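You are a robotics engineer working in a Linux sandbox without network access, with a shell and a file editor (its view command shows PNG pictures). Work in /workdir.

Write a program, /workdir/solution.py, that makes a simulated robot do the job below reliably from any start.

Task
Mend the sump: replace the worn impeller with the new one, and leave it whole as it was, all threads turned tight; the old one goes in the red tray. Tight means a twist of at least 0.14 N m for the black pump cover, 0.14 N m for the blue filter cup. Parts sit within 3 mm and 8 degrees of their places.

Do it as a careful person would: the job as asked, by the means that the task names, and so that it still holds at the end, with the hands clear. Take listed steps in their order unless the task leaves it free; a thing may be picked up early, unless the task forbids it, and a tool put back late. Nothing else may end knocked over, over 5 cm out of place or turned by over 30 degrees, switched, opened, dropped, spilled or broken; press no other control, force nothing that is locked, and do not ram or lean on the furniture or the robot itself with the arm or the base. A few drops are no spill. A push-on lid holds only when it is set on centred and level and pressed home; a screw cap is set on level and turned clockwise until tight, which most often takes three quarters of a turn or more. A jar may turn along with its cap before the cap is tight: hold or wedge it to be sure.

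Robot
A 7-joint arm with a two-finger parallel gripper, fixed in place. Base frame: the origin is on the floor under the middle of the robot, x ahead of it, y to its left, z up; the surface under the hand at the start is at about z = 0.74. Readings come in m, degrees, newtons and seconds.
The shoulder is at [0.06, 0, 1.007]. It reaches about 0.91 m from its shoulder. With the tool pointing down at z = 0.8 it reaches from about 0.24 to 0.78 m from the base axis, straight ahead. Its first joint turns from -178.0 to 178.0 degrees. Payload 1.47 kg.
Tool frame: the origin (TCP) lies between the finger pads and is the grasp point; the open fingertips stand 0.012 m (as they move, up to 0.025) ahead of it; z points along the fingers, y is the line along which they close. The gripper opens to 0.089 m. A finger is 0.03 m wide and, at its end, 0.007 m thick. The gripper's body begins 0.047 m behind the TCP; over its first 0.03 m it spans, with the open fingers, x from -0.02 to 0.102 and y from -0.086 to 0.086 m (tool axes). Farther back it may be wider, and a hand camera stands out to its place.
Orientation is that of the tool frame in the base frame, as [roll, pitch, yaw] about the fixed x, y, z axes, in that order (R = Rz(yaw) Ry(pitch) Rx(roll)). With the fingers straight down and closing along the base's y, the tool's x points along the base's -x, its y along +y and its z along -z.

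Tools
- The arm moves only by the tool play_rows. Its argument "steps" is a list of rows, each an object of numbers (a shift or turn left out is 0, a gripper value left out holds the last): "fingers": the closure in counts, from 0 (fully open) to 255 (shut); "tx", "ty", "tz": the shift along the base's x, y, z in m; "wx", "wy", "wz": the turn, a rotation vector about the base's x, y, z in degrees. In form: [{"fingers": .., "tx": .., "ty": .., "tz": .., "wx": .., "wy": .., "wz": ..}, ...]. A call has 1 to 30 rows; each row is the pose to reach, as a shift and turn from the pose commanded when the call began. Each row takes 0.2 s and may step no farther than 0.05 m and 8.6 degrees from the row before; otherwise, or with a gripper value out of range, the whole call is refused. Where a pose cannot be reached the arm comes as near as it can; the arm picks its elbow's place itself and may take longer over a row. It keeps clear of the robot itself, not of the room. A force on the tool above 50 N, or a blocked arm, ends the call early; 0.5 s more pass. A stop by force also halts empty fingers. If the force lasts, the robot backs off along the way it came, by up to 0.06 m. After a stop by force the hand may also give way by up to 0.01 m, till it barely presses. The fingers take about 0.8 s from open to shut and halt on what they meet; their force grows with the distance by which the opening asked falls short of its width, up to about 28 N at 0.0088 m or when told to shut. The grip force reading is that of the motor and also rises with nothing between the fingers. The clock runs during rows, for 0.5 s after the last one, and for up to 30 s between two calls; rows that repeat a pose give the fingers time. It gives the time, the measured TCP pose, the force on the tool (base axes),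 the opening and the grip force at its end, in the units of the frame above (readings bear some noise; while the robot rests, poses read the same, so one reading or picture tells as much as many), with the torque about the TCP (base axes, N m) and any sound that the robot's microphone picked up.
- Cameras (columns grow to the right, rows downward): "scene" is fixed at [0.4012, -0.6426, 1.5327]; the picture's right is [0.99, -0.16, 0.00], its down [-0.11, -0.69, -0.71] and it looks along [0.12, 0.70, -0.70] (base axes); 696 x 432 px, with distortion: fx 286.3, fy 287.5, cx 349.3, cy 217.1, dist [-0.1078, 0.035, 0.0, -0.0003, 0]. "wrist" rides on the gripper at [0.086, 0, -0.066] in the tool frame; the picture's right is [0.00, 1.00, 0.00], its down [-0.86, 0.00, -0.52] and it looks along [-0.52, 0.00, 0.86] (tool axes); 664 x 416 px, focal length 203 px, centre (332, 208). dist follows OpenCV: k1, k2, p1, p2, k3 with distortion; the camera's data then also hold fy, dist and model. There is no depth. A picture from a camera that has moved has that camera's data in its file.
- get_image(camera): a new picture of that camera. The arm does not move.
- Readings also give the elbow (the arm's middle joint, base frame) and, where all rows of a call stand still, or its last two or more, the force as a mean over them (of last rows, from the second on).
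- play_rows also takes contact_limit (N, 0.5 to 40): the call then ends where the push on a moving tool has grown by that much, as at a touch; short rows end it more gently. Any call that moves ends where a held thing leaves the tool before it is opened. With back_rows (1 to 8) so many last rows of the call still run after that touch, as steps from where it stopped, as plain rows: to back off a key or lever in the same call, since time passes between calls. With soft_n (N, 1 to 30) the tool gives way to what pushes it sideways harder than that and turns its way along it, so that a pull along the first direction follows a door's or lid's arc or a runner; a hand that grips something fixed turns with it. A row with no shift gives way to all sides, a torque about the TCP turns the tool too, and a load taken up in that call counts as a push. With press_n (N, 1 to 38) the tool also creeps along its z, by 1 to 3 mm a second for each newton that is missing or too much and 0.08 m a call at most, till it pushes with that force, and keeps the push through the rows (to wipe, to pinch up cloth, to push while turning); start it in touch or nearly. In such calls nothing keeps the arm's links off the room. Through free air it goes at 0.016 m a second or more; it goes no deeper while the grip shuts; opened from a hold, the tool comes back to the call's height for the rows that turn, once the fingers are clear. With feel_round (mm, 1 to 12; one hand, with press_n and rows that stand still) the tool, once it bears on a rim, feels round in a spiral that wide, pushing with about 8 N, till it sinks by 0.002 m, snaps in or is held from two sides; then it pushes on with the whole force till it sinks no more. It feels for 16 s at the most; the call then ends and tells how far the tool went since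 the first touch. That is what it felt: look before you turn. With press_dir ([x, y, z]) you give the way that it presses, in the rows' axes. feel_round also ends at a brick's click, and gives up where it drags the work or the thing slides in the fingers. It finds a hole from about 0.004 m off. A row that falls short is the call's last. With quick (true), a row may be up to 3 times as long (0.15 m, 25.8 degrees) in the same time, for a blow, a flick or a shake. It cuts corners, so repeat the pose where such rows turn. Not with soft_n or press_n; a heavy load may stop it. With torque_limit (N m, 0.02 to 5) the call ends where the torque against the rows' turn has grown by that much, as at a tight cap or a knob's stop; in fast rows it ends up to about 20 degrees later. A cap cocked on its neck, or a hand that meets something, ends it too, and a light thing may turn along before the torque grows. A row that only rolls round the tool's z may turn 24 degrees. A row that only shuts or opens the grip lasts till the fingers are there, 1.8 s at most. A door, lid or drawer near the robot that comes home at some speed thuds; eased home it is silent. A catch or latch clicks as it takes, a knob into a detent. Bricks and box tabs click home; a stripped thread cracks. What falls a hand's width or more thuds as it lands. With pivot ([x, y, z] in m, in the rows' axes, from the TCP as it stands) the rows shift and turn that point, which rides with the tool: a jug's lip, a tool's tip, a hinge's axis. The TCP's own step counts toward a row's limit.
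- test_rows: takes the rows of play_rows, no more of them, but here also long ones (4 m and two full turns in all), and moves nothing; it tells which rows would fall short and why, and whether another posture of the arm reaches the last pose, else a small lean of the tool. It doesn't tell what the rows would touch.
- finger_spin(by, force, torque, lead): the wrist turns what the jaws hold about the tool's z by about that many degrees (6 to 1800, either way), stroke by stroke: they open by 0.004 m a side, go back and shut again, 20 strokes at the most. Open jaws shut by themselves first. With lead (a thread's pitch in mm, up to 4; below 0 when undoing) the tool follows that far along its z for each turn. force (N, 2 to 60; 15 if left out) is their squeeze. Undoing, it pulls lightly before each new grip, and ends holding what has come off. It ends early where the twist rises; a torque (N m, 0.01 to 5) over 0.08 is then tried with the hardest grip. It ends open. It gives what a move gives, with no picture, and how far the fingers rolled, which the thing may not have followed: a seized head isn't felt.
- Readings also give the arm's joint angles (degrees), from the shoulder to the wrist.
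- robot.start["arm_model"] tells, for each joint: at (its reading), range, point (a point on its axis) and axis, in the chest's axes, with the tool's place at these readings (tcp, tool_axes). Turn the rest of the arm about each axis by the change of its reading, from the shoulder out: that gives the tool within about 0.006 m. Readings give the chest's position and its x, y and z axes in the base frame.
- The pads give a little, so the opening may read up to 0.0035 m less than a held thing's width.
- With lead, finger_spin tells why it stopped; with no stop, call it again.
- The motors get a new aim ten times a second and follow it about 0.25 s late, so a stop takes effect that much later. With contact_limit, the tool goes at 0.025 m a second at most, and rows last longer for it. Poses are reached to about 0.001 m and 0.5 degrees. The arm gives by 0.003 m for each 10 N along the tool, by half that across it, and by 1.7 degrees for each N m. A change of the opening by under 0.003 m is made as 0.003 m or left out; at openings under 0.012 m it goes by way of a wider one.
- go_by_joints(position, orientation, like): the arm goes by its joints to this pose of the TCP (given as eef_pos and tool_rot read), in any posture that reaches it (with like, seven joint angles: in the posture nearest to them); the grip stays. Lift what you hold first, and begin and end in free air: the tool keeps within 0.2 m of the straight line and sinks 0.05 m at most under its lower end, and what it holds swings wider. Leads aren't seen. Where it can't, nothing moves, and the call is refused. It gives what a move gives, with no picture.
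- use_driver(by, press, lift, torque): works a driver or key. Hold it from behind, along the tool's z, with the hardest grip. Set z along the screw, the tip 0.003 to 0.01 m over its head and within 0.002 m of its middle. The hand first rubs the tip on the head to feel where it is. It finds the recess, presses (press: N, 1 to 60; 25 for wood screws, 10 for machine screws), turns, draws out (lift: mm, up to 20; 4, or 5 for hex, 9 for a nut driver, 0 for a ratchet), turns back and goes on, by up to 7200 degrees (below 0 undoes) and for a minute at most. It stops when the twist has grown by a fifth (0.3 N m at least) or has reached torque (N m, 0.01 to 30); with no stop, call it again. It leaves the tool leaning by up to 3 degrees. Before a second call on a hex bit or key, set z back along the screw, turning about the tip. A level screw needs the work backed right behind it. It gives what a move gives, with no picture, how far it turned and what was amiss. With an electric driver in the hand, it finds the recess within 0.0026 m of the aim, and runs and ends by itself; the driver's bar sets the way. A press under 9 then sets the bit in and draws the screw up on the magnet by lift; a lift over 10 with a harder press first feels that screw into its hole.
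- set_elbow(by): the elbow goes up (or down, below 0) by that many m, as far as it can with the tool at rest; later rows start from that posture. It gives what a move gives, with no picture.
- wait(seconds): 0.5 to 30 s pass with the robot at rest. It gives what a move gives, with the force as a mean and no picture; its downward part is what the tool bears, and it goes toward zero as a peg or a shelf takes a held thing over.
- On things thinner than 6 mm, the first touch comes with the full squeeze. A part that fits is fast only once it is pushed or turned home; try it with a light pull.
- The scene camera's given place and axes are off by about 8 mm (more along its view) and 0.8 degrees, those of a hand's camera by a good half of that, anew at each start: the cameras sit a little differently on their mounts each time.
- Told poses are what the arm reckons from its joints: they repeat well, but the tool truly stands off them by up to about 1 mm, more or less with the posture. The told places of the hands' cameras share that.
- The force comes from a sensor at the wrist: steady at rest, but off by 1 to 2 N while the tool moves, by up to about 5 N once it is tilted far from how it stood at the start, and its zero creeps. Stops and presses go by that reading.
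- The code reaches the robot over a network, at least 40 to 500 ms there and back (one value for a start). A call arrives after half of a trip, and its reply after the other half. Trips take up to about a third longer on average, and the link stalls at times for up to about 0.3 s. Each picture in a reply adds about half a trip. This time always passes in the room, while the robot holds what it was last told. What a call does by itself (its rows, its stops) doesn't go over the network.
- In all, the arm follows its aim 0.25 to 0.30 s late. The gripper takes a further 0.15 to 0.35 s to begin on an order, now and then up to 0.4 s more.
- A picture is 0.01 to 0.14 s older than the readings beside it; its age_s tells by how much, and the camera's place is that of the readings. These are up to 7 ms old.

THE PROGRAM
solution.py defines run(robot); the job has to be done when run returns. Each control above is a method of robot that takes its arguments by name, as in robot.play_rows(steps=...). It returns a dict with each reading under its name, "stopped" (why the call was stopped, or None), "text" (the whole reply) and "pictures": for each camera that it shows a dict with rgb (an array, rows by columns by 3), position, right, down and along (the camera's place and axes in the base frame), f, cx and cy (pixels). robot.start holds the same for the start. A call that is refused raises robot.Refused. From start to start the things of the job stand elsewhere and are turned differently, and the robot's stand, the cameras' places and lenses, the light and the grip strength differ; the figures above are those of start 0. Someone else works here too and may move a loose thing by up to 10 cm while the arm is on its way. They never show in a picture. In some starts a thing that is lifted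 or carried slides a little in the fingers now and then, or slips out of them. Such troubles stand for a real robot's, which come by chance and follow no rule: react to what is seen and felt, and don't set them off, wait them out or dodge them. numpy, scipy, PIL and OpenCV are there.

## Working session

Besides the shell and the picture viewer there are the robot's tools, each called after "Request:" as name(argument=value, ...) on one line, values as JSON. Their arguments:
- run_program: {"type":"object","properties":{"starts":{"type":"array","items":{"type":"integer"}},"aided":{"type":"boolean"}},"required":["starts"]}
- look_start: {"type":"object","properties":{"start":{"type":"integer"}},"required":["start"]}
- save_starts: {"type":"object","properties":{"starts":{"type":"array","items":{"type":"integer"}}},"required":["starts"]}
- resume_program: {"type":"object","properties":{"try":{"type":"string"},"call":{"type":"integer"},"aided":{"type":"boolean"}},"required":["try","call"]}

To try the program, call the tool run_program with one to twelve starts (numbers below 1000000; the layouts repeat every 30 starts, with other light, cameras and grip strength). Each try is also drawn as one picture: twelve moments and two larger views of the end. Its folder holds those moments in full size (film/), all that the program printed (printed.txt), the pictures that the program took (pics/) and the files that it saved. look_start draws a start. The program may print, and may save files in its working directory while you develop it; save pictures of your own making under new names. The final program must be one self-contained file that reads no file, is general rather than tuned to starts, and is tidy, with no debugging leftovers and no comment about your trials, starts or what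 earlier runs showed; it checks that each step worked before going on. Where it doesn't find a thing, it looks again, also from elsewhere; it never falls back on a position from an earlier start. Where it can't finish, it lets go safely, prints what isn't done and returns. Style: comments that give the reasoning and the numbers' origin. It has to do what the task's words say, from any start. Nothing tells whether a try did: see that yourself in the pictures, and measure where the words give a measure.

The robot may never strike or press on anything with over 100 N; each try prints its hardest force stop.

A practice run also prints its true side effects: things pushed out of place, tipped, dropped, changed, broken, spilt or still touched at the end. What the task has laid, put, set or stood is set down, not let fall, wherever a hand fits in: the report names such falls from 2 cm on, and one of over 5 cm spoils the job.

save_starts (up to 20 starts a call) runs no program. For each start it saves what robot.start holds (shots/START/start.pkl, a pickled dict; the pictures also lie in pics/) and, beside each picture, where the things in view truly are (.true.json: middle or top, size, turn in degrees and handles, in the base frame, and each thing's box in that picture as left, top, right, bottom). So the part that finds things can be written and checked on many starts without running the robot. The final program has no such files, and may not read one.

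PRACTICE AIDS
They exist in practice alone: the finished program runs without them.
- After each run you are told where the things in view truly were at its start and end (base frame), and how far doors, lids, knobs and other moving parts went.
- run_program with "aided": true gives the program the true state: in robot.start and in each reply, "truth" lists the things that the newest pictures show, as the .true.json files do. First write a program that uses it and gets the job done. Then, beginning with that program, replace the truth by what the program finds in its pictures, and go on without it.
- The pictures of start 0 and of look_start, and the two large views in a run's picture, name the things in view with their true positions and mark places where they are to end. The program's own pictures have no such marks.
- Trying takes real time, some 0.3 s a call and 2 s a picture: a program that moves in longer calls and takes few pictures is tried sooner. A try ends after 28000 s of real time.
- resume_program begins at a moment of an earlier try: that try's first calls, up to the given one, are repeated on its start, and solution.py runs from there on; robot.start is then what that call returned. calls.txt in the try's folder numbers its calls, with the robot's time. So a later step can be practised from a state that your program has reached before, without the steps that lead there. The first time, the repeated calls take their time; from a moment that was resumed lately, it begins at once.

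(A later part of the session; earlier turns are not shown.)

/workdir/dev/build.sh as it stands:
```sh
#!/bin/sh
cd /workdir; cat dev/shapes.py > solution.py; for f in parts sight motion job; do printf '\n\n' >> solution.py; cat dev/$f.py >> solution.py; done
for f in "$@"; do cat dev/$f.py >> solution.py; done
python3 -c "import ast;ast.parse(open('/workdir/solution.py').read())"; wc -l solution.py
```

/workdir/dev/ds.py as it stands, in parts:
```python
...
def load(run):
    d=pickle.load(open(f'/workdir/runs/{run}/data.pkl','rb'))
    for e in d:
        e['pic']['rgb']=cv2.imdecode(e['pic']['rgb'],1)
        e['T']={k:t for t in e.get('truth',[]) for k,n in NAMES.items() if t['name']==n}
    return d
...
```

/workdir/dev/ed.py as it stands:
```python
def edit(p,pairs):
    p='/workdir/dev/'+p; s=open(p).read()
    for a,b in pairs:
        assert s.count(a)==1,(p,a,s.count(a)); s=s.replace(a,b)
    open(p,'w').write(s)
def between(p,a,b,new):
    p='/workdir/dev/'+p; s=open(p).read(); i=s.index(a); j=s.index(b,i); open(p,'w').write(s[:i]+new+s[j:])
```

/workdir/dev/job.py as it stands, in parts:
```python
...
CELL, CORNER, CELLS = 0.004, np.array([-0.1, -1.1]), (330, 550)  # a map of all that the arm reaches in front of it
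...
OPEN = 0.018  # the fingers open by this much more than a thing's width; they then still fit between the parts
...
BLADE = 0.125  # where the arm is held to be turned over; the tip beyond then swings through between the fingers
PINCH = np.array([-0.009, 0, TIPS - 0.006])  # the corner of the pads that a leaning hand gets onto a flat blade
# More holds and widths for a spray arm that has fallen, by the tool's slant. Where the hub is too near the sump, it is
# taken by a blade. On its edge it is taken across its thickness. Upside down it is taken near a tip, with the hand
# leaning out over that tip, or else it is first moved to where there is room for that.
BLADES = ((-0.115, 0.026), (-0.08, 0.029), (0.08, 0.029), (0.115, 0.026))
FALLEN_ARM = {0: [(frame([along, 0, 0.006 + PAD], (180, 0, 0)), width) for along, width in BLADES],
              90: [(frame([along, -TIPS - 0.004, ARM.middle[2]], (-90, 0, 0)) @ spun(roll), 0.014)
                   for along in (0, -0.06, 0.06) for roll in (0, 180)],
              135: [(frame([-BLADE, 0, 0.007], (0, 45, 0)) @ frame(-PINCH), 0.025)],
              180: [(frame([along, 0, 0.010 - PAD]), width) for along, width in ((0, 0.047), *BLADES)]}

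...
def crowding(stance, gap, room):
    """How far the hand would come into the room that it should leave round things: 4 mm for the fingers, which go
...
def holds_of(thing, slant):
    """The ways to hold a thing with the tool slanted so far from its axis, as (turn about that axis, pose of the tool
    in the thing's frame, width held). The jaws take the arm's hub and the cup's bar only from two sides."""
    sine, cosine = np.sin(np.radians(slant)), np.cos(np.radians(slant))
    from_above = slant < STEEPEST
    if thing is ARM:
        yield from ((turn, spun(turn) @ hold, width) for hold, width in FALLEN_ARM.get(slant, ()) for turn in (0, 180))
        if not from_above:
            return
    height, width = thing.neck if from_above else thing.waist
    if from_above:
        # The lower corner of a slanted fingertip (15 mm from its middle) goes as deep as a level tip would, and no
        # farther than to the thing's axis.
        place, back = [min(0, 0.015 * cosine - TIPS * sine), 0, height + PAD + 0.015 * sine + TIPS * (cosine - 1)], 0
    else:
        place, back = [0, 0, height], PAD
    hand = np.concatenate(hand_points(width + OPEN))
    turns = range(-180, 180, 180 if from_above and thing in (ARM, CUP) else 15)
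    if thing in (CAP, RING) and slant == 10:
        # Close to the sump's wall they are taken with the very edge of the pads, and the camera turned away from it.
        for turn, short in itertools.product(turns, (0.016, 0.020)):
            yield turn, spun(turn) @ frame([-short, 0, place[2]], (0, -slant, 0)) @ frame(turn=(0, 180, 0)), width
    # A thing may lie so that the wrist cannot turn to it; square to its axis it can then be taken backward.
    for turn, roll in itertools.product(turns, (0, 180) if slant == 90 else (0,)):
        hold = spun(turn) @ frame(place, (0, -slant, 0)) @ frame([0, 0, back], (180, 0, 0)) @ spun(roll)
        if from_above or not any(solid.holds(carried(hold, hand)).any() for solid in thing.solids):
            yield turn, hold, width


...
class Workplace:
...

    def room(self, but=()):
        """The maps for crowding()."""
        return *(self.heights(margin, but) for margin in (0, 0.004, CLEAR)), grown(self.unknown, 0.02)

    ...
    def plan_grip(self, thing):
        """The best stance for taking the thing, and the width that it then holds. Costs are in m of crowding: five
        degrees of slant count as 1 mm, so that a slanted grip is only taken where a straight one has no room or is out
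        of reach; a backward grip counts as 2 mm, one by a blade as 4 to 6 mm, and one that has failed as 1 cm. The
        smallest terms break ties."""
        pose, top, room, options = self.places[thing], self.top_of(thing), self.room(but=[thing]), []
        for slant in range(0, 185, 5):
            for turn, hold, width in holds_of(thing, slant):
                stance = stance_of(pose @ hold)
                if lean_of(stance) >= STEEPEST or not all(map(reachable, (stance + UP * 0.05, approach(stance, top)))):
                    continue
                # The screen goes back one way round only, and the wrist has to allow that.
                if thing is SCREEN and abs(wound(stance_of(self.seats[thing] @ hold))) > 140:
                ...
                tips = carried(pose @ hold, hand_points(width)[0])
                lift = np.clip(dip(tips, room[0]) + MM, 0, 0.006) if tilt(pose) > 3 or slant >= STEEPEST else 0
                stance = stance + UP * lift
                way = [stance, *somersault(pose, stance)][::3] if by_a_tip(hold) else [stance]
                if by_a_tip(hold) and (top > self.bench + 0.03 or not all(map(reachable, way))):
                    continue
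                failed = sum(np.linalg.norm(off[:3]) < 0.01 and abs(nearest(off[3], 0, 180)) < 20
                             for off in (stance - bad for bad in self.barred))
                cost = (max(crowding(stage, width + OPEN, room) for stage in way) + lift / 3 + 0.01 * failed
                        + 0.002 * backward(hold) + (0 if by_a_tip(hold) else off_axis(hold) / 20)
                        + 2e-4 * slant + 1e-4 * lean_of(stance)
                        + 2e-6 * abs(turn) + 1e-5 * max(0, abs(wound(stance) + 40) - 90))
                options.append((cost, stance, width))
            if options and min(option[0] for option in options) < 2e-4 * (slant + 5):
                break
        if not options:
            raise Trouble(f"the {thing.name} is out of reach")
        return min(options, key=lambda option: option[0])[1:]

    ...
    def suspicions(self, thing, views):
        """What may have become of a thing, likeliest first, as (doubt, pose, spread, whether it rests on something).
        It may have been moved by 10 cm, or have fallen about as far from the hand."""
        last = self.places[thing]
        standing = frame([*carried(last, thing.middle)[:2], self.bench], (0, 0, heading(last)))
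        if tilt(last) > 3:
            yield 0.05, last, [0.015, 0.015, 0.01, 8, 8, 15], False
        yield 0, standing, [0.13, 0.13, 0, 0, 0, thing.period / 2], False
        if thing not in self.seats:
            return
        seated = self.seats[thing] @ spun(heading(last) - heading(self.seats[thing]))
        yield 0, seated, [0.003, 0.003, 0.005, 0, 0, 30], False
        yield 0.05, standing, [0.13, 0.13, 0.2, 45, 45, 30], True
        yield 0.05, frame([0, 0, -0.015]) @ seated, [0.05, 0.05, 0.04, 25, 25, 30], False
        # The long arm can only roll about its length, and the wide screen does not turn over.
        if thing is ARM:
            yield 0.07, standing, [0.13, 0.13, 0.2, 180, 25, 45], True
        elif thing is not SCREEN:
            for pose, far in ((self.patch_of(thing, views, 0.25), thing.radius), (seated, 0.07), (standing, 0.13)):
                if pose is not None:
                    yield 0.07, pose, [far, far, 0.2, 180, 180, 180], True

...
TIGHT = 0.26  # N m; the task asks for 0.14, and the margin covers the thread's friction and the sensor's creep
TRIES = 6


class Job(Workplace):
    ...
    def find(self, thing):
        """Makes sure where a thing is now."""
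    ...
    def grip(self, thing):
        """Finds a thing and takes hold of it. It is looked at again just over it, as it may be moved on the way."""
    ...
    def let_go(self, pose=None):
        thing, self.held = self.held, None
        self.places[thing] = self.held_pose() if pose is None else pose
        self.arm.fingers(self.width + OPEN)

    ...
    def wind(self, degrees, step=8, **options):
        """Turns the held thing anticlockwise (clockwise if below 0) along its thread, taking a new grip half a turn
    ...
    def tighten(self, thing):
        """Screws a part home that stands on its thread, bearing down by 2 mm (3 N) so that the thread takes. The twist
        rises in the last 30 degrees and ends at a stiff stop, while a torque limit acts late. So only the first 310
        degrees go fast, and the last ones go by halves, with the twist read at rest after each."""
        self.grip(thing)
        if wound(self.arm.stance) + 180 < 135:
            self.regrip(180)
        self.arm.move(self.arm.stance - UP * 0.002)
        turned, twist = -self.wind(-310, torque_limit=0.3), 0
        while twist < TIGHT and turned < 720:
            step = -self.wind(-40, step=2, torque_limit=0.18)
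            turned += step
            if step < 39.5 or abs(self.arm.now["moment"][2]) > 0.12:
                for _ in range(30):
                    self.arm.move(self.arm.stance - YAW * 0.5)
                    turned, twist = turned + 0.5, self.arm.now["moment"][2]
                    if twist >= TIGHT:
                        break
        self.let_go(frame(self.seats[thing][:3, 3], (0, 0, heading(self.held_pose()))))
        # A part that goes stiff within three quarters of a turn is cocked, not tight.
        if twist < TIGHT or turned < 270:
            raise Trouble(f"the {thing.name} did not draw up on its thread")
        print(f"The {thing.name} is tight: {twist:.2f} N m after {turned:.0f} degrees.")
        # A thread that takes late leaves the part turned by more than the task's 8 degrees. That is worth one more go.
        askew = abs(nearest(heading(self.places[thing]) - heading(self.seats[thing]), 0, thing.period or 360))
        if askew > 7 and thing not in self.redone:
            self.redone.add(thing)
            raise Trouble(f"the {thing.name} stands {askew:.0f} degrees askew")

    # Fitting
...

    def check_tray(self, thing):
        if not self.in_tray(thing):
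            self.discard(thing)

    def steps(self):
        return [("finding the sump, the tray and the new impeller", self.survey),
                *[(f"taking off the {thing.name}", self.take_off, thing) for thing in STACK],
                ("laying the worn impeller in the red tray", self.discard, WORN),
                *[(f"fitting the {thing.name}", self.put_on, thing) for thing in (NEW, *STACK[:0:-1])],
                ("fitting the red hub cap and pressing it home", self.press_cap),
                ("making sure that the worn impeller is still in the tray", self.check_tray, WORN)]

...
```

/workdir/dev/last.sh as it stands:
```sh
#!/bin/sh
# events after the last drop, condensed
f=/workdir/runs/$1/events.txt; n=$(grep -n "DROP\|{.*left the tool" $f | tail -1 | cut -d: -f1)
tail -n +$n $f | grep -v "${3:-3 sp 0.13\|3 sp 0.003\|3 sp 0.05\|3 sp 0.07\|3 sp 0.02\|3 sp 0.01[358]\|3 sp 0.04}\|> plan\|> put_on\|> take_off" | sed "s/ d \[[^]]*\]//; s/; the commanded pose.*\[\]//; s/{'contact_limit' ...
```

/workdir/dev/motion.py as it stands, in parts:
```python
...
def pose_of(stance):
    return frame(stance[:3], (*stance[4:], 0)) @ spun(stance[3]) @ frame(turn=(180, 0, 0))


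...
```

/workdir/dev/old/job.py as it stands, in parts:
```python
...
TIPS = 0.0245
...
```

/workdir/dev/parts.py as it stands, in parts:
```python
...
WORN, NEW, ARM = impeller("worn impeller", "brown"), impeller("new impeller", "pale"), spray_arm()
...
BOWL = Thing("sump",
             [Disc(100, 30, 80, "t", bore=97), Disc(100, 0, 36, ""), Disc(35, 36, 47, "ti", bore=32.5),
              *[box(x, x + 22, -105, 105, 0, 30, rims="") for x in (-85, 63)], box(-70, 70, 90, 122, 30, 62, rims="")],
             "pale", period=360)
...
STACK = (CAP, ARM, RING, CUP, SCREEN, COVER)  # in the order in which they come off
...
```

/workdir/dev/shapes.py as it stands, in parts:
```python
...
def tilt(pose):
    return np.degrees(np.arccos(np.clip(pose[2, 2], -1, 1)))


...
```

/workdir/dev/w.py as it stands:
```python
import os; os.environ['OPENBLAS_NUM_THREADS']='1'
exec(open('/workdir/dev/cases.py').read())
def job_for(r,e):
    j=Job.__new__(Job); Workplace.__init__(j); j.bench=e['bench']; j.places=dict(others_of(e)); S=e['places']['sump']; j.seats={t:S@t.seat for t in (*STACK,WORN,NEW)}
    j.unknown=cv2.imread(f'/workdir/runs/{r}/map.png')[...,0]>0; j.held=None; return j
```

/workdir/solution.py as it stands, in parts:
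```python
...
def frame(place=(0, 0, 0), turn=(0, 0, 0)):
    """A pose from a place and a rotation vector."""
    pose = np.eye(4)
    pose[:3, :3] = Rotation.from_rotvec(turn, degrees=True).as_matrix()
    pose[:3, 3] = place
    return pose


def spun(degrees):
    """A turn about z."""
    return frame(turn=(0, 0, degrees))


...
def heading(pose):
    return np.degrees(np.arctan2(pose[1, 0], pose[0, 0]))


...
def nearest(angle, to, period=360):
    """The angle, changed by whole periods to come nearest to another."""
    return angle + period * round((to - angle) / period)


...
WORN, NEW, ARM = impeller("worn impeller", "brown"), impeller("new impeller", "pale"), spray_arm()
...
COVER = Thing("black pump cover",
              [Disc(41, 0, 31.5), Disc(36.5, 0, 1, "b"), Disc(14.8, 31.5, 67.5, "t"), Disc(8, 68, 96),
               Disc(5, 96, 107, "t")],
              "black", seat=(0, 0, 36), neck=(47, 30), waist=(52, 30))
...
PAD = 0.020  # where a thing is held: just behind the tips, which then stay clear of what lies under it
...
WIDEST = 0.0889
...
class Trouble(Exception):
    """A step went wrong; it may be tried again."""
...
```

Request:
run_program(starts=[46,52,59,41,47,48,49,50], aided=true)

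```text
start 46: the program ran to its end; ended at 1742 s after 754 calls; force stops 0; side effects: none; picture: runs/037_start46/film.png
truly, at the start (base frame, m): new impeller middle [0.446, -0.429, 0.752], turned 65.0 degrees; steel screen middle [0.65, -0.36, 0.821], turned -90.0 degrees; yellow bearing ring middle [0.65, -0.36, 0.85], turned -90.0 degrees; grey spray arm middle [0.65, -0.36, 0.864], turned -90.0 degrees; black pump cover middle [0.65, -0.36, 0.83], turned -90.0 degrees; blue filter cup middle [0.584, -0.36, 0.805], turned -90.0 degrees; red hub cap middle [0.65, -0.36, 0.882], turned -90.0 degrees; sump tray top [0.76, -0.06, 0.744], turned -90.0 degrees
truly, at the end (base frame, m): steel screen middle [0.65, -0.36, 0.821], turned -90.0 degrees; yellow bearing ring middle [0.65, -0.36, 0.85], turned -104.0 degrees; grey spray arm middle [0.65, -0.36, 0.864], turned -90.0 degrees; black pump cover middle [0.65, -0.36, 0.83], turned 42.0 degrees; blue filter cup middle [0.584, -0.36, 0.805], turned -93.0 degrees; red hub cap middle [0.65, -0.36, 0.882], turned -92.0 degrees; worn impeller middle [0.761, -0.061, 0.756], turned -6.0 degrees; sump tray top [0.76, -0.06, 0.744], turned -90.0 degrees; red tray middle [0.76, -0.06, 0.752], turned -90.0 degrees
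The black pump cover left the fingers.
Trouble: the fingers met something on their way to the black pump cover.
Trouble: the fingers met something on their way to the black pump cover.
Trouble: the fingers did not get the black pump cover.
Trouble: the fingers did not get the black pump cover.
The black pump cover is tight: 0.26 N m after 356 degrees.
The steel screen left the fingers.
The blue filter cup left the fingers.
The blue filter cup left the fingers.
The blue filter cup is tight: 0.46 N m after 362 degrees.
The yellow bearing ring left the fingers.
The red hub cap left the fingers.
The sump is mended and whole; the worn impeller lies in the red tray.

start 52: the program ran to its end; ended at 2126 s after 860 calls; force stops 0; side effects: none; picture: runs/037_start52/film.png
truly, at the start (base frame, m): new impeller middle [0.525, -0.487, 0.752], turned -107.0 degrees; steel screen middle [0.65, -0.31, 0.821], turned -90.0 degrees; yellow bearing ring middle [0.65, -0.31, 0.85], turned -90.0 degrees; grey spray arm middle [0.65, -0.31, 0.864], turned -90.0 degrees; black pump cover middle [0.65, -0.31, 0.83], turned -90.0 degrees; blue filter cup middle [0.584, -0.31, 0.805], turned -90.0 degrees; red hub cap middle [0.65, -0.31, 0.882], turned -90.0 degrees; sump tray top [0.76, -0.01, 0.744], turned -90.0 degrees
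truly, at the end (base frame, m): steel screen middle [0.65, -0.311, 0.821], turned -91.0 degrees; yellow bearing ring middle [0.65, -0.31, 0.85], turned -108.0 degrees; grey spray arm middle [0.65, -0.311, 0.864], turned -90.0 degrees; black pump cover middle [0.65, -0.31, 0.83], turned 112.0 degrees; blue filter cup middle [0.584, -0.31, 0.805], turned 85.0 degrees; red hub cap middle [0.65, -0.31, 0.882], turned -178.0 degrees; worn impeller middle [0.761, -0.011, 0.756], turned -1.0 degrees; sump tray top [0.76, -0.01, 0.744], turned -90.0 degrees; red tray middle [0.76, -0.01, 0.752], turned -90.0 degrees
The red hub cap left the fingers.
The grey spray arm left the fingers.
The yellow bearing ring left the fingers.
The blue filter cup left the fingers.
The steel screen left the fingers.
The black pump cover left the fingers.
The black pump cover left the fingers.
Trouble: something is in the way under the black pump cover.
The black pump cover is tight: 0.29 N m after 362 degrees.
The blue filter cup left the fingers.
The blue filter cup is tight: 0.39 N m after 361 degrees.
The yellow bearing ring left the fingers.
The grey spray arm left the fingers.
The red hub cap left the fingers.
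Trouble: the red hub cap has moved.
The sump is mended and whole; the worn impeller lies in the red tray.

start 59: the program ran to its end; ended at 1150 s after 488 calls; force stops 0; side effects: none; picture: runs/037_start59/film.png
truly, at the start (base frame, m): new impeller middle [0.547, -0.399, 0.752], turned 177.0 degrees; steel screen middle [0.65, -0.26, 0.821], turned -90.0 degrees; yellow bearing ring middle [0.65, -0.26, 0.85], turned -90.0 degrees; grey spray arm middle [0.65, -0.26, 0.864], turned -90.0 degrees; black pump cover middle [0.65, -0.26, 0.83], turned -90.0 degrees; blue filter cup middle [0.584, -0.26, 0.805], turned -90.0 degrees; red hub cap middle [0.65, -0.26, 0.882], turned -90.0 degrees; sump tray top [0.76, 0.04, 0.744], turned -90.0 degrees
truly, at the end (base frame, m): new impeller middle [0.632, 0.171, 0.752], turned 121.0 degrees; steel screen middle [0.36, -0.44, 0.749], turned -90.0 degrees; yellow bearing ring middle [0.61, -0.04, 0.746], turned -115.0 degrees; grey spray arm middle [0.421, 0.0, 0.748], turned 90.0 degrees; black pump cover middle [0.54, 0.059, 0.794], turned -90.0 degrees; blue filter cup middle [0.42, -0.262, 0.769], turned -89.0 degrees; red hub cap middle [0.511, -0.081, 0.748], turned -13.0 degrees; worn impeller middle [0.76, 0.04, 0.756], turned 3.0 degrees; sump tray top [0.76, 0.04, 0.744], turned -90.0 degrees; red tray middle [0.76, 0.04, 0.752], turned -90.0 degrees
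The red hub cap left the fingers.
The red hub cap left the fingers.
The grey spray arm left the fingers.
The yellow bearing ring left the fingers.
Trouble: the yellow bearing ring has moved.
The steel screen left the fingers.
The new impeller left the fingers.
Trouble: the fingers met something on their way to the new impeller.
Trouble: the fingers met something on their way to the new impeller.
Trouble: the fingers met something on their way to the new impeller.
Trouble: the fingers did not get the new impeller.
Trouble: the new impeller did not go on.
Giving up: the new impeller did not go on. Not done: fitting the new impeller; fitting the black pump cover; fitting the steel screen; fitting the blue filter cup; fitting the yellow bearing ring; fitting the grey spray arm; fitting the red hub cap and pressing it home; making sure that the worn impeller is still in the tray.

start 41: the program ran to its end; ended at 2757 s after 973 calls; force stops 0; side effects: sump clip on the floor; picture: runs/037_start41/film.png
truly, at the start (base frame, m): new impeller middle [0.473, -0.306, 0.752], turned 13.0 degrees; steel screen middle [0.65, -0.31, 0.821], turned -90.0 degrees; yellow bearing ring middle [0.65, -0.31, 0.85], turned -90.0 degrees; grey spray arm middle [0.65, -0.31, 0.864], turned -90.0 degrees; black pump cover middle [0.65, -0.31, 0.83], turned -90.0 degrees; blue filter cup middle [0.584, -0.31, 0.805], turned -90.0 degrees; red hub cap middle [0.65, -0.31, 0.882], turned -90.0 degrees; sump tray top [0.76, -0.01, 0.744], turned -90.0 degrees
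truly, at the end (base frame, m): steel screen middle [0.65, -0.31, 0.821], turned -90.0 degrees; yellow bearing ring middle [0.65, -0.31, 0.85], turned -97.0 degrees; grey spray arm middle [0.461, -0.19, 0.748], turned -90.0 degrees; black pump cover middle [0.65, -0.31, 0.83], turned -109.0 degrees; blue filter cup middle [0.584, -0.31, 0.805], turned -87.0 degrees; worn impeller middle [0.761, -0.011, 0.756], turned -60.0 degrees; sump tray top [0.76, -0.01, 0.744], turned -90.0 degrees; red tray middle [0.76, -0.01, 0.752], turned -90.0 degrees; sump leaflet middle [0.901, -0.628, 0.873], turned -91.0 degrees
The blue filter cup left the fingers.
The blue filter cup left the fingers.
The black pump cover left the fingers.
The worn impeller left the fingers.
The new impeller left the fingers.
The black pump cover is tight: 0.38 N m after 362 degrees.
The steel screen left the fingers.
The blue filter cup left the fingers.
The blue filter cup is tight: 0.27 N m after 353 degrees.
The yellow bearing ring left the fingers.
The grey spray arm left the fingers.
The grey spray arm left the fingers.
The grey spray arm left the fingers.
The red hub cap left the fingers.
Trouble: the red hub cap is not to be found.
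Trouble: the red hub cap is not to be found.
Trouble: the red hub cap is not to be found.
Trouble: the red hub cap is not to be found.
Trouble: the red hub cap is not to be found.
Trouble: the red hub cap is not to be found.
Trouble: the red hub cap is not to be found.
Trouble: the red hub cap is not to be found.
Trouble: the red hub cap is not to be found.
Trouble: the red hub cap is not to be found.
Trouble: the red hub cap is not to be found.
Giving up: the red hub cap is not to be found. Not done: taking the hub cap out; fitting the grey spray arm; fitting the red hub cap and pressing it home; making sure that the worn impeller is still in the tray.

start 47: the program ran to its end; ended at 1562 s after 574 calls; force stops 0; side effects: none; picture: runs/037_start47/film.png
truly, at the start (base frame, m): new impeller middle [0.385, -0.436, 0.752], turned 76.0 degrees; steel screen middle [0.65, -0.36, 0.821], turned -90.0 degrees; yellow bearing ring middle [0.65, -0.36, 0.85], turned -90.0 degrees; grey spray arm middle [0.65, -0.36, 0.864], turned -90.0 degrees; black pump cover middle [0.65, -0.36, 0.83], turned -90.0 degrees; blue filter cup middle [0.584, -0.36, 0.805], turned -90.0 degrees; red hub cap middle [0.65, -0.36, 0.882], turned -90.0 degrees; sump tray top [0.76, -0.06, 0.744], turned -90.0 degrees
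truly, at the end (base frame, m): 
The grey spray arm left the fingers.
The grey spray arm left the fingers.
The yellow bearing ring left the fingers.
The steel screen left the fingers.
The black pump cover left the fingers.
The worn impeller left the fingers.
The black pump cover left the fingers.
The black pump cover left the fingers.
Trouble: the fingers met something on their way to the black pump cover.
Trouble: the black pump cover is out of reach.
Trouble: the black pump cover is out of reach.
Trouble: the black pump cover is out of reach.
Giving up: the black pump cover is out of reach. Not done: fitting the black pump cover; fitting the steel screen; fitting the blue filter cup; fitting the yellow bearing ring; fitting the grey spray arm; fitting the red hub cap and pressing it home; making sure that the worn impeller is still in the tray.

start 48: the program ran to its end; ended at 1540 s after 693 calls; force stops 0; side effects: none; picture: runs/037_start48/film.png
truly, at the start (base frame, m): new impeller middle [0.625, -0.333, 0.752], turned 143.0 degrees; steel screen middle [0.65, -0.16, 0.821], turned -90.0 degrees; yellow bearing ring middle [0.65, -0.16, 0.85], turned -90.0 degrees; grey spray arm middle [0.65, -0.16, 0.864], turned -90.0 degrees; black pump cover middle [0.65, -0.16, 0.83], turned -90.0 degrees; blue filter cup middle [0.584, -0.16, 0.805], turned -90.0 degrees; red hub cap middle [0.65, -0.16, 0.882], turned -90.0 degrees; sump tray top [0.76, 0.14, 0.744], turned -90.0 degrees
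truly, at the end (base frame, m): steel screen middle [0.65, -0.16, 0.821], turned -90.0 degrees; grey spray arm middle [0.651, -0.16, 0.864], turned -106.0 degrees; blue filter cup middle [0.584, -0.16, 0.805], turned -95.0 degrees; red hub cap middle [0.65, -0.16, 0.882], turned -68.0 degrees; worn impeller middle [0.76, 0.14, 0.756], turned 12.0 degrees; sump tray top [0.76, 0.14, 0.744], turned -90.0 degrees; red tray middle [0.76, 0.14, 0.752], turned -90.0 degrees
The blue filter cup left the fingers.
The new impeller left the fingers.
The new impeller left the fingers.
The new impeller left the fingers.
The black pump cover left the fingers.
The black pump cover is tight: 0.26 N m after 357 degrees.
The steel screen left the fingers.
The blue filter cup is tight: 0.26 N m after 362 degrees.
The red hub cap left the fingers.
Trouble: the red hub cap has moved.
Trouble: the fingers met something on their way to the red hub cap.
The sump is mended and whole; the worn impeller lies in the red tray.

start 49: the program ran to its end; ended at 1444 s after 613 calls; force stops 0; side effects: none; picture: runs/037_start49/film.png
truly, at the start (base frame, m): new impeller middle [0.613, -0.39, 0.752], turned -44.0 degrees; steel screen middle [0.65, -0.21, 0.821], turned -90.0 degrees; yellow bearing ring middle [0.65, -0.21, 0.85], turned -90.0 degrees; grey spray arm middle [0.65, -0.21, 0.864], turned -90.0 degrees; black pump cover middle [0.65, -0.21, 0.83], turned -90.0 degrees; blue filter cup middle [0.584, -0.21, 0.805], turned -90.0 degrees; red hub cap middle [0.65, -0.21, 0.882], turned -90.0 degrees; sump tray top [0.76, 0.09, 0.744], turned -90.0 degrees
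truly, at the end (base frame, m): steel screen middle [0.651, -0.21, 0.821], turned -90.0 degrees; yellow bearing ring middle [0.65, -0.21, 0.85], turned 175.0 degrees; grey spray arm middle [0.605, -0.214, 0.834], turned -94.0 degrees; black pump cover middle [0.65, -0.21, 0.83], turned -102.0 degrees; blue filter cup middle [0.584, -0.21, 0.805], turned -92.0 degrees; red hub cap middle [0.468, -0.051, 0.748], turned -70.0 degrees; worn impeller middle [0.759, 0.089, 0.756], turned 37.0 degrees; red tray middle [0.76, 0.09, 0.752], turned -90.0 degrees; sump leaflet middle [0.91, -0.468, 0.873], turned -90.0 degrees
The black pump cover left the fingers.
The worn impeller left the fingers.
The black pump cover left the fingers.
The black pump cover is tight: 0.27 N m after 355 degrees.
The steel screen left the fingers.
The blue filter cup left the fingers.
The blue filter cup is tight: 0.44 N m after 361 degrees.
The yellow bearing ring left the fingers.
The grey spray arm left the fingers.
Trouble: the grey spray arm is out of reach.
Trouble: the grey spray arm is out of reach.
Trouble: the grey spray arm is out of reach.
Trouble: the grey spray arm is out of reach.
Trouble: the grey spray arm is out of reach.
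Giving up: the grey spray arm is out of reach. Not done: fitting the grey spray arm; fitting the red hub cap and pressing it home; making sure that the worn impeller is still in the tray.

start 50: the program ran to its end; ended at 1516 s after 711 calls; force stops 0; side effects: none; picture: runs/037_start50/film.png
truly, at the start (base frame, m): new impeller middle [0.597, -0.456, 0.752], turned 153.0 degrees; steel screen middle [0.65, -0.26, 0.821], turned -90.0 degrees; yellow bearing ring middle [0.65, -0.26, 0.85], turned -90.0 degrees; grey spray arm middle [0.65, -0.26, 0.864], turned -90.0 degrees; black pump cover middle [0.65, -0.26, 0.83], turned -90.0 degrees; blue filter cup middle [0.584, -0.26, 0.805], turned -90.0 degrees; red hub cap middle [0.65, -0.26, 0.882], turned -90.0 degrees; sump tray top [0.76, 0.04, 0.744], turned -90.0 degrees
truly, at the end (base frame, m): steel screen middle [0.65, -0.26, 0.821], turned -90.0 degrees; grey spray arm middle [0.65, -0.261, 0.864], turned -90.0 degrees; blue filter cup middle [0.584, -0.26, 0.805], turned -89.0 degrees; red hub cap middle [0.65, -0.26, 0.882], turned -90.0 degrees; worn impeller middle [0.76, 0.039, 0.756], turned 4.0 degrees; sump tray top [0.76, 0.04, 0.744], turned -90.0 degrees; red tray middle [0.76, 0.04, 0.752], turned -90.0 degrees
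The blue filter cup left the fingers.
The steel screen left the fingers.
The black pump cover left the fingers.
The black pump cover left the fingers.
The black pump cover is tight: 0.26 N m after 355 degrees.
The steel screen left the fingers.
The blue filter cup left the fingers.
The blue filter cup is tight: 0.26 N m after 354 degrees.
The yellow bearing ring left the fingers.
The grey spray arm left the fingers.
The sump is mended and whole; the worn impeller lies in the red tray.
```

```bash
cd /workdir; sh dev/last.sh 037_start59 70; echo; sh dev/last.sh 037_start47 30; echo; sh dev/last.sh 037_start49 14; grep "DROP" runs/037_start41/events.txt | tail -1
```

```text
[372 843] ! DROP new impeller fall 0.048 [-0.028 -0.038 0.08 ]
[372 843] ! put_on forced
[380 854] loc impeller 3 sp 0.012 q 0.61 [0.6093, -0.3107, 0.7942] yaw -66.6 tilt 11.2 err [-0.7, 0.3, 0.2] y 114.0 t 12
[380 854] loc impeller 3 sp 0.012 q 0.58 [0.6107, -0.3064, 0.7725] yaw -66.5 tilt 168.5 err [0.7, 4.6, -21.5] y 114.0 t 12
[380 854] < plan_grip [ 0.6077 -0.3156 0.8202 -112.1154 10.7174 -3.4017 0.018 ] 
[383 873] loc impeller 1 sp 0.006 q 0.50 [0.6095, -0.3109, 0.7942] yaw -66.5 tilt 11.2 err [-0.5, 0.1, 0.2] y 114.0 t 12
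[385 876] row 8: touch [0.6065, -0.319, 0.8382] [0.8, 0.6, 0.8]
[388 881] loc cup 1 sp 0.015 q 0.73 [0.419, -0.2605, 0.7686] yaw -89.5 tilt 0.0 err [-1.0, 1.5, -0.5] y -89.0 t 0
[388 881] ! put_on the fingers met something on their way to the new impeller
[394 891] loc impeller 3 sp 0.012 q 0.60 [0.6092, -0.3106, 0.7941] yaw -66.4 tilt 11.3 err [-0.8, 0.4, 0.1] y 114.0 t 12
[394 891] loc impeller 3 sp 0.012 q 0.61 [0.6107, -0.3063, 0.7725] yaw -67.0 tilt 168.5 err [0.7, 4.7, -21.5] y 114.0 t 12
[394 891] < plan_grip [ 0.6075 -0.316 0.8223 37.4692 16.9108 -11.4195 0.018 ] 
[396 898] loc impeller 1 sp 0.006 q 0.64 [0.6093, -0.3108, 0.7941] yaw -66.2 tilt 11.4 err [-0.7, 0.2, 0.1] y 114.0 t 12
[398 902] row 9: touch [0.6045, -0.3224, 0.8423] [1.4, 0.8, 0.7]
[402 909] loc cup 1 sp 0.015 q 0.71 [0.4189, -0.2604, 0.7686] yaw -89.2 tilt 0.0 err [-1.1, 1.6, -0.5] y -89.0 t 0
[402 909] ! put_on the fingers met something on their way to the new impeller
[408 919] loc impeller 3 sp 0.012 q 0.63 [0.6094, -0.3105, 0.7942] yaw -66.3 tilt 11.6 err [-0.6, 0.5, 0.2] y 114.0 t 12
[408 919] loc impeller 3 sp 0.012 q 0.60 [0.6108, -0.3062, 0.7724] yaw -66.6 tilt 168.9 err [0.8, 4.8, -21.6] y 114.0 t 12
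[408 919] < plan_grip [ 0.6078 -0.3156 0.8202 -111.9232 11.1192 -3.3764 0.018 ] 
[411 930] loc impeller 1 sp 0.006 q 0.57 [0.6094, -0.3109, 0.7942] yaw -66.2 tilt 11.6 err [-0.6, 0.1, 0.2] y 114.0 t 12
[413 934] row 9: touch [0.6071, -0.3194, 0.8379] [0.6, 0.5, 0.7]
[416 938] loc cup 1 sp 0.015 q 0.74 [0.4189, -0.2606, 0.7685] yaw -89.5 tilt 0.0 err [-1.1, 1.4, -0.5] y -89.0 t 0
[416 938] ! put_on the fingers met something on their way to the new impeller
[422 949] loc impeller 3 sp 0.012 q 0.59 [0.6093, -0.3107, 0.7943] yaw -66.7 tilt 11.8 err [-0.7, 0.3, 0.3] y 114.0 t 12
[422 949] loc impeller 3 sp 0.012 q 0.59 [0.6107, -0.3063, 0.7725] yaw -66.7 tilt 168.7 err [0.7, 4.7, -21.5] y 114.0 t 12
[422 949] < plan_grip [ 0.6154 -0.2958 0.8035 -111.7649 -39.7855 17.0233 0.054 ] 
[425 987] loc impeller 1 sp 0.006 q 0.67 [0.6093, -0.3103, 0.7942] yaw -66.3 tilt 11.8 err [-0.7, 0.7, 0.2] y 114.0 t 12
[427 993] row 16: touch [0.6162, -0.2934, 0.8085] [1.7, 1.3, 1.0]
[429 998] loc impeller 1 sp 0.008 q 0.44 [0.6048, -0.3042, 0.7897] yaw -51.3 tilt 2.3 err [-0.2, 1.8, 0.7] y 134.0 t 1
[431 1004] ! put_on the fingers did not get the new impeller
[437 1013] loc impeller 3 sp 0.012 q 0.62 [0.6097, -0.309, 0.7887] yaw -58.7 tilt 0.4 err [-0.3, 1.0, 0.7] y 121.0 t 0
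[437 1013] loc impeller 3 sp 0.012 q 0.59 [0.6099, -0.309, 0.7664] yaw -58.5 tilt 179.4 err [-0.1, 1.0, -21.6] y 121.0 t 0
[437 1013] < plan_grip [ 0.6096 -0.309 0.8152 -133.5872 -0.0704 -0.3264 0.018 ] 
[440 1033] loc impeller 1 sp 0.006 q 0.53 [0.61, -0.3091, 0.7887] yaw -58.8 tilt 0.3 err [0.0, 0.9, 0.7] y 121.0 t 0
[444 1039] loc impeller 1 sp 0.004 q 0.26 [0.609, -0.3092, 0.7887] yaw -60.4 tilt 0.3 err [-1.0, -0.2, -0.3] y 122.0 t 0
[447 1043] loc impeller 1 sp 0.01 q 0.45 [0.6493, -0.2593, 0.8139] yaw -90.7 tilt 0.1 err [-0.7, 0.7, -0.1] y 92.0 t 0
[448 1044] > sinks_to
[449 1046] row 9: touch [0.6491, -0.2604, 0.8276] [0.8, 0.6, 0.1]
[449 1046] < sinks_to 0.0 left 0.0111
[452 1050] loc impeller 1 sp 0.01 q 0.37 [0.6494, -0.2607, 0.815] yaw -30.5 tilt 1.2 err [-1.6, -0.7, 1.0] y 152.0 t 0
[453 1051] > sinks_to
[454 1054] row 8: touch [0.6494, -0.2607, 0.8308] [1.1, -0.1, 0.6]
[454 1054] < sinks_to 0.0 left 0.0147
[457 1057] loc impeller 1 sp 0.01 q 0.63 [0.6487, -0.26, 0.8145] yaw 29.7 tilt 0.8 err [0.7, -1.0, 1.5] y -148.0 t 1
[458 1059] > sinks_to
[459 1061] row 8: touch [0.6497, -0.2595, 0.8309] [1.3, 0.0, 0.5]
[459 1061] < sinks_to 0.0 left 0.0154
[462 1063] loc impeller 1 sp 0.01 q 0.61 [0.649, -0.2594, 0.814] yaw 30.0 tilt 0.3 err [0.0, -1.4, 1.0] y -147.0 t 0
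[463 1064] > sinks_to
[464 1066] row 8: touch [0.6501, -0.2605, 0.8301] [2.1, -1.3, 0.9]
[466 1085] row 2: touch [0.6485, -0.2607, 0.83] [1.7, -0.4, 1.0]
[466 1085] < sinks_to 0.0 left 0.0146
[469 1088] loc impeller 1 sp 0.01 q 0.39 [0.6495, -0.2599, 0.814] yaw -29.3 tilt 1.3 err [-1.5, -1.9, 1.0] y 153.0 t 1
[470 1090] > sinks_to
[471 1091] row 7: touch [0.6503, -0.2594, 0.831] [0.7, 0.3, 0.8]
[473 1110] row 3: touch [0.6474, -0.256, 0.8295] [1.7, 0.4, 0.9]
[475 1128] row 2: touch [0.6466, -0.2556, 0.8297] [1.2, 0.4, 0.6]
[475 1128] < sinks_to 0.0 left 0.0144
[478 1131] loc impeller 1 sp 0.01 q 0.31 [0.6491, -0.2593, 0.8133] yaw -90.8 tilt 0.8 err [-0.9, 0.7, 0.3] y 92.0 t 11
[481 1138] loc impeller 1 sp 0.01 q 0.45 [0.6336, 0.1738, 0.773] yaw -62.2 tilt 8.5 err [1.6, 3.8, -3.0] y 122.0 t 11
[482 1141] row 12: touch [0.6309, 0.1699, 0.7836] [1.3, 0.5, 0.6]
[486 1146] loc impeller 1 sp 0.015 q 0.65 [0.6314, 0.1716, 0.7523] yaw -58.9 tilt 0.0 err [-0.6, 0.6, 0.3] y 121.0 t 0
[486 1146] ! put_on the new impeller did not go on

[531 1358] {} row 20: the held thing left the tool [0.6351, -0.3597, 0.885] [0.6, 0.0, 0.0]
[531 1358] ! put_on stopped in row 20: the held thing left the tool; the commanded pose is now the measured one
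[539 1370] loc cover 3 sp 0.012 q 0.53 [0.5771, -0.3445, 0.8202] yaw 166.7 tilt 124.8 err [-0.9, -0.5, -1.8] y -94.0 t 124
[539 1370] loc cover 3 sp 0.012 q 0.31 [0.5154, -0.3359, 0.8625] yaw 166.7 tilt 55.5 err [-62.6, 8.1, 40.5] y -94.0 t 124
[546 1414] loc cover 3 sp 0.012 q 0.51 [0.5772, -0.345, 0.821] yaw 165.7 tilt 124.1 err [-0.8, -1.0, -1.0] y -94.0 t 124
[546 1414] loc cover 3 sp 0.012 q 0.29 [0.5154, -0.3363, 0.863] yaw 165.7 tilt 55.9 err [-62.6, 7.7, 41.0] y -94.0 t 124
[546 1414] < plan_grip [ 0.5847 -0.3326 0.8413 7.108 -39.0571 28.1978 0.03 ] 
[548 1448] loc cover 1 sp 0.006 q 0.48 [0.577, -0.3446, 0.8211] yaw 166.0 tilt 124.3 err [-1.0, -0.6, -0.9] y -94.0 t 124
[551 1456] row 7: touch [0.5971, -0.3157, 0.8621] [0.0, -0.3, 0.7]
[554 1464] loc cap 1 sp 0.015 q 0.01 [0.4787, -0.2087, 0.7485] yaw -90.2 tilt 0.0 err [66.7, -54.7, 0.5] y -53.0 t 0
[558 1471] loc cap 3 sp 0.012 q 0.47 [0.4125, -0.1545, 0.7483] yaw -90.2 tilt 2.3 err [0.5, -0.5, 0.3] y -53.0 t 0
[558 1471] loc cap 3 sp 0.012 q 0.35 [0.4124, -0.1543, 0.7455] yaw -90.2 tilt 178.3 err [0.4, -0.3, -2.5] y -53.0 t 0
[561 1507] loc arm 1 sp 0.015 q 0.61 [0.5698, -0.0504, 0.748] yaw -90.9 tilt 0.0 err [-0.2, -0.4, 0.0] y -90.0 t 0
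[563 1512] loc ring 1 sp 0.015 q 0.55 [0.4187, -0.2878, 0.746] yaw -120.3 tilt 0.0 err [-12.3, 10.2, 0.0] y 66.0 t 180
[563 1512] ! put_on the fingers met something on their way to the black pump cover
[569 1522] loc cover 3 sp 0.012 q 0.58 [0.5763, -0.3522, 0.821] yaw 156.6 tilt 123.5 err [-0.7, -0.2, -1.0] y -91.0 t 124
[569 1522] loc cover 3 sp 0.012 q 0.35 [0.5143, -0.3438, 0.8632] yaw 156.7 tilt 56.3 err [-62.7, 8.2, 41.2] y -91.0 t 124
[569 1522] ! plan_grip the black pump cover is out of reach
[569 1522] ! put_on the black pump cover is out of reach
[571 1557] loc cover 1 sp 0.015 q 0.43 [0.5759, -0.3521, 0.8211] yaw 156.0 tilt 123.5 err [-1.1, -0.1, -0.9] y -91.0 t 124
[571 1557] ! plan_grip the black pump cover is out of reach
[571 1557] ! put_on the black pump cover is out of reach
[573 1559] loc cover 1 sp 0.015 q 0.43 [0.576, -0.3519, 0.8211] yaw 156.1 tilt 123.5 err [-1.0, 0.1, -0.9] y -91.0 t 124
[573 1559] ! plan_grip the black pump cover is out of reach
[573 1559] ! put_on the black pump cover is out of reach

[595 1386] ! DROP grey spray arm fall 0.015 [0. 0. 0.158]
[595 1386] ! put_on forced
[603 1399] loc arm 3 sp 0.012 q 0.55 [0.6062, -0.2138, 0.8369] yaw -93.7 tilt 142.5 err [1.2, 0.2, 2.9] y -94.0 t 149
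[603 1399] loc arm 3 sp 0.012 q 0.34 [0.6062, -0.2136, 0.8368] yaw -93.6 tilt 37.7 err [1.2, 0.4, 2.8] y -94.0 t 149
[603 1399] ! plan_grip the grey spray arm is out of reach
[603 1399] ! put_on the grey spray arm is out of reach
[605 1434] loc arm 1 sp 0.015 q 0.59 [0.6063, -0.2136, 0.8368] yaw -93.7 tilt 142.4 err [1.3, 0.4, 2.8] y -94.0 t 149
[605 1434] ! plan_grip the grey spray arm is out of reach
[605 1434] ! put_on the grey spray arm is out of reach
[607 1436] loc arm 1 sp 0.015 q 0.60 [0.6062, -0.214, 0.8368] yaw -93.7 tilt 142.4 err [1.2, -0.0, 2.8] y -94.0 t 149
[607 1436] ! plan_grip the grey spray arm is out of reach
[607 1436] ! put_on the grey spray arm is out of reach
[609 1438] loc arm 1 sp 0.015 q 0.59 [0.6062, -0.2139, 0.8368] yaw -93.7 tilt 142.4 err [1.2, 0.1, 2.8] y -94.0 t 149
[609 1438] ! plan_grip the grey spray arm is out of reach
[722 1594] ! DROP red hub cap fall 0.015 [ 0.    -0.     0.158]
```

```bash
cd /workdir; mkdir -p dev/bak037; cp dev/{shapes,parts,sight,motion,job}.py dev/bak037/; python3 - <<'EOF'
exec(open('dev/ed.py').read())
edit('job.py',[
('''# taken by a blade. On its edge it is taken across its thickness. Upside down it is taken near a tip, with the hand
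# leaning out over that tip, or else it is first moved to where there is room for that.
BLADES = ((-0.115, 0.026), (-0.08, 0.029), (0.08, 0.029), (0.115, 0.026))
FALLEN_ARM = {0: [(frame([along, 0, 0.006 + PAD], (180, 0, 0)), width) for along, width in BLADES],
''','''# taken by a blade. On its edge it is taken across its thickness. Upside down it is taken near a tip, with the hand
# leaning out over that tip, or else it is first moved to where there is room for that. Where the hand cannot lean as
# far as the arm has rolled, the jaws right it as they shut.
BLADES = ((-0.115, 0.026), (-0.08, 0.029), (0.08, 0.029), (0.115, 0.026))
FALLEN_ARM = {0: [(frame([along, 0, 0.006 + PAD], (180, 0, 0)), width) for along, width in BLADES],
              **{slant: [(frame(ARM.middle, (side * (180 - slant), 0, 0)) @ frame([0, 0, -PAD]), 0.047)
                         for side in (1, -1)] for slant in (30, 150)},
'''),
('''    # A thing may lie so that the wrist cannot turn to it;''','''    if thing is COVER and slant >= 90:
        # Its base just fits between the wide open fingers, whose tips then stand 12 mm ahead.
        for turn in turns:
            yield turn, spun(turn) @ frame([0, 0, 0.016], (0, -slant, 0)) @ frame([0, 0, 0.002], (180, 0, 0)), 0.082
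    # A thing may lie so that the wrist cannot turn to it;'''),
('''a backward grip counts as 2 mm, one by a blade as 4 to 6 mm, and one that has failed as 1 cm. The
        smallest terms break ties."""''','''a backward grip counts as 2 mm, one by a blade as 4 to 6 mm, and one that has failed, or that barely
        fits the jaws, as 1 cm. The smallest terms break ties."""'''),
('''                cost = (max(crowding(stage, width + OPEN, room) for stage in way) + lift / 3 + 0.01 * failed
''','''                cost = (max(crowding(stage, width + OPEN, room) for stage in way) + lift / 3
                        + 0.01 * (failed + (width + OPEN > WIDEST))
'''),
('yield 0, seated, [0.003, 0.003, 0.005, 0, 0, 30], False','yield 0, seated, [0.003, 0.003, 0.005, 0, 0, thing.period / 2], False'),
('''    def room(self, but=()):''','''    def askew(self, thing):
        """How far a part is turned from the way it stood."""
        return nearest(heading(self.places[thing]) - heading(self.seats[thing]), 0, thing.period or 360)

    def room(self, but=()):'''),
('''        askew = abs(nearest(heading(self.places[thing]) - heading(self.seats[thing]), 0, thing.period or 360))
        if askew > 7 and thing not in self.redone:
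            self.redone.add(thing)
            raise Trouble(f"the {thing.name} stands {askew:.0f} degrees askew")
''','''        if abs(self.askew(thing)) > 7 and thing not in self.redone:
            self.redone.add(thing)
            raise Trouble(f"the {thing.name} stands {abs(self.askew(thing)):.0f} degrees askew")
'''),
('''    def check_tray(self, thing):
''','''    def check_arm(self):
        """The spray arm turns freely and may have been brushed round. Past half the task's 8 degrees, it goes back."""
        for _ in range(TRIES):
            self.find(ARM)
            askew = self.askew(ARM)
            if abs(askew) < 4:
                return
            self.grip(ARM)
            self.wind(-askew)
            self.let_go()
        raise Trouble("the grey spray arm does not stay as it stood")

    def check_tray(self, thing):
'''),
('''                ("making sure that the worn impeller is still in the tray", self.check_tray, WORN)]''',
'''                ("making sure that the spray arm points as it did", self.check_arm),
                ("making sure that the worn impeller is still in the tray", self.check_tray, WORN)]'''),
('TRIES = 6\n','TRIES = 10  # a part that has fallen badly may take several grips before it stands again\n'),
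])
EOF
sh dev/build.sh; awk 'length>120' solution.py; cat dev/v.py; cat dev/cases.py; cat dev/t23.py
```

```text
1652 solution.py
import sys; sys.path.insert(0,'/workdir/dev')
from ds import *
for f in ('shapes','parts','sight','motion','job'): exec(open(f'/workdir/dev/{f}.py').read())
np.set_printoptions(precision=3,suppress=True,linewidth=170)
PART=dict(cap=CAP,arm=ARM,ring=RING,cup=CUP,screen=SCREEN,cover=COVER,worn=WORN,new=NEW,tray=TRAY,bowl=BOWL)
BYNAME={t.name:t for t in PART.values()}
def view_of(e):
    v=View(e['pic'],e['mount'],e['gap'],wood_colour(e['pic']['rgb']) if e['wood'] is None else e['wood']); v.camera=v.told@e['err']; return v
def others_of(e): return [(BYNAME[n],p) for n,p in e['places'].items()]
def draw(v,things,sc=3,others=(),half=70,centre=None):
    im=cv2.resize(np.clip(v.rgb*1.15,0,255).astype(np.uint8),None,fx=sc,fy=sc,interpolation=cv2.INTER_CUBIC)
    for t,p in things:
        ed=v.visible(t,p,[*things,*others]); px=v.project(carried(p,ed[:,0]))
        for q in px: cv2.circle(im,tuple(np.round((q+.5)*sc-.5).astype(int).tolist()),1,(0,255,0),-1)
    c=v.project(carried(things[0][1],np.array([things[0][0].middle])))[0] if centre is None else v.project(np.array([centre]))[0]
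    x,y=np.clip(np.round(c-half).astype(int),0,v.size-2*half)*sc
    return im[y:y+2*half*sc,x:x+2*half*sc]
exec(open('/workdir/dev/v.py').read())
import re,glob
KEY={n:k for k,n in NAMES.items()}
def cases(prefix):
    """(run, key, the three views' entries) for every fall"""
    out=[]
    for run in sorted(glob.glob(f'/workdir/runs/{prefix}_*')):
        r=run.split('/')[-1]; d=load(r); calls=[int(m) for m in re.findall(r'\[(\d+) \d+\] (?:! DROP|    \{.*left the tool)',open(run+'/events.txt').read())]
        names=re.findall(r'The (.*) left the fingers',open(run+'/printed.txt').read())
        for c,n in zip(calls,names):
            es=[e for e in d if e['call']>c][KEY[n]=='worn':][:3]
            if len(es)==3: out.append((r,KEY[n],es))
    return out
def truth(es,k):
    return next((e['T'][k] for e in es if k in e['T']),None)
exec(open("/workdir/dev/w.py").read())
r='035_start53'; d=load(r); e=[e for e in d if e['call']>599][3]; j=job_for(r,e); t=RING; S=j.places[BOWL][:3,3]
for t in (RING,CAP):
  for off in ((-.025,.106),(0,.103),(-.019,.102),(0,.108),(.03,.103),(0,.114),(-.112,0),(-.1,-.05),(0,-.104),(.05,-.104),(0,.098)):
    j.places[t]=frame(S+[*off,0]); s,w=j.plan_grip(t); h=np.linalg.inv(j.places[t])@pose_of(s)
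    print(t.name[-4:],off,s[3:].round(),'off',round(off_axis(h),3),'slant',round(180-tilt(h)),'crowd %.4f'%crowding(s,w+OPEN,j.room(but=[t])))
  j.places[t]=frame([.4,.3,.74])
```

```bash
cd /workdir; cat > dev/t29.py <<'EOF'
exec(open("/workdir/dev/w.py").read())
for r,c,t in (('037_start47',563,COVER),('037_start47',531,COVER),('037_start49',603,ARM)):
    d=load(r); e=[e for e in d if e['call']>c][3 if t is COVER else 0]; j=job_for(r,e)
    print(r,e['call'],tilt(j.places[t]))
    try:
        s,w=j.plan_grip(t); h=np.linalg.inv(j.places[t])@pose_of(s)
        print(s,w,'slant',round(180-tilt(h)),'crowd %.4f'%crowding(s,w+OPEN,j.room(but=[t])))
    except Trouble as x: print(x)
EOF
python3 dev/t29.py
cat > dev/mkresume.py <<'EOF'
# dev/mkresume.py RUN CALL STEP astray...: writes dev/resume.py, which restores the job's state as of that call
exec(open("/workdir/dev/w.py").read())
import base64,zlib,pickle
r,c,step=sys.argv[1],int(sys.argv[2]),int(sys.argv[3]); d=load(r); e=[e for e in d if e['call']>c][0]
S=dict(places={k:v.tolist() for k,v in e['places'].items()},bench=float(e['bench']),mount=e['mount'].tolist(),err=e['err'].tolist(),wood=e['wood'].tolist())
u=base64.b64encode(zlib.compress(np.packbits(cv2.imread(f'/workdir/runs/{r}/map.png')[...,0]>0).tobytes())).decode()
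open('/workdir/dev/resume.py','w').write(f'''
import base64,zlib
_S={S!r}
_steps=Job.steps
def _s(self):
    N=dict(_NAMES,sump=BOWL); self.places={{N[k]:np.array(v) for k,v in _S['places'].items()}}; self.bench=_S['bench']; self.mount=np.array(_S['mount']); self.mount_error=np.array(_S['err']); self.wood=np.array(_S['wood'])
    self.seats={{t:self.places[BOWL]@t.seat for t in (*STACK,WORN,NEW)}}; self.astray={{N[k] for k in {sys.argv[4:]!r}}}
    self.unknown=np.unpackbits(np.frombuffer(zlib.decompress(base64.b64decode({u!r})),np.uint8))[:CELLS[0]*CELLS[1]].reshape(CELLS)>0
    return _steps(self)[{step}:]
Job.steps=_s
''')
EOF
python3 dev/mkresume.py 037_start47 563 9 "black pump cover"; sh dev/build.sh harness resume; sed -n '560,566p' runs/037_start47/calls.txt | cut -c1-150
```

```text
037_start47 571 123.54055918667439
[ 0.546 -0.348  0.844 -5.257 -3.612 19.059] 0.082 slant 105 crowd 0.0000
037_start47 542 124.97970194908393
[  0.548  -0.34    0.844   1.833 -23.96   30.686] 0.082 slant 95 crowd 0.0000
037_start49 605 142.35637875900449
[  0.609  -0.214   0.863 -93.714  -0.361   7.674] 0.047 slant 150 crowd 0.1411
1707 solution.py
560 1507.2 s play_rows
561 1507.3 s get_image
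562 1512.0 s play_rows
563 1512.1 s get_image
564 1515.2 s play_rows
565 1515.3 s get_image
566 1518.8 s play_rows
```

```bash
cd /workdir; python3 - <<'EOF'
exec(open('dev/ed.py').read())
between('job.py','BLADES = (','\n\ndef cells','''ARM_WIDTHS = {0: 0.047, -0.08: 0.029, 0.08: 0.029, -0.115: 0.026, 0.115: 0.026}  # by the distance from its hub
FALLEN_ARM = {0: [(frame([along, 0, 0.006 + PAD], (180, 0, 0)), width) for along, width in ARM_WIDTHS.items() if along],
              90: [(frame([along, -TIPS - 0.004, ARM.middle[2]], (-90, 0, 0)) @ spun(roll), 0.014)
                   for along in (0, -0.06, 0.06) for roll in (0, 180)],
              135: [(frame([-BLADE, 0, 0.007], (0, 45, 0)) @ frame(-PINCH), 0.025)],
              **{slant: [(frame(ARM.middle, (roll, 0, 0)) @ frame([along, 0, 0.002 - PAD]), width)
                         for along, width in ARM_WIDTHS.items() for roll in {180 - slant, slant - 180}]
                 for slant in (30, 150, 180)}}
''')
EOF
python3 dev/t29.py; sh dev/build.sh harness resume; awk 'length>120' dev/job.py
```

```text
037_start47 571 123.54055918667439
[ 0.546 -0.348  0.844 -5.257 -3.612 19.059] 0.082 slant 105 crowd 0.0000
037_start47 542 124.97970194908393
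[  0.548  -0.34    0.844   1.833 -23.96   30.686] 0.082 slant 95 crowd 0.0000
037_start49 605 142.35637875900449
[  0.614  -0.134   0.853 -93.714  -0.361   7.674] 0.029 slant 150 crowd 0.0000
1707 solution.py
```

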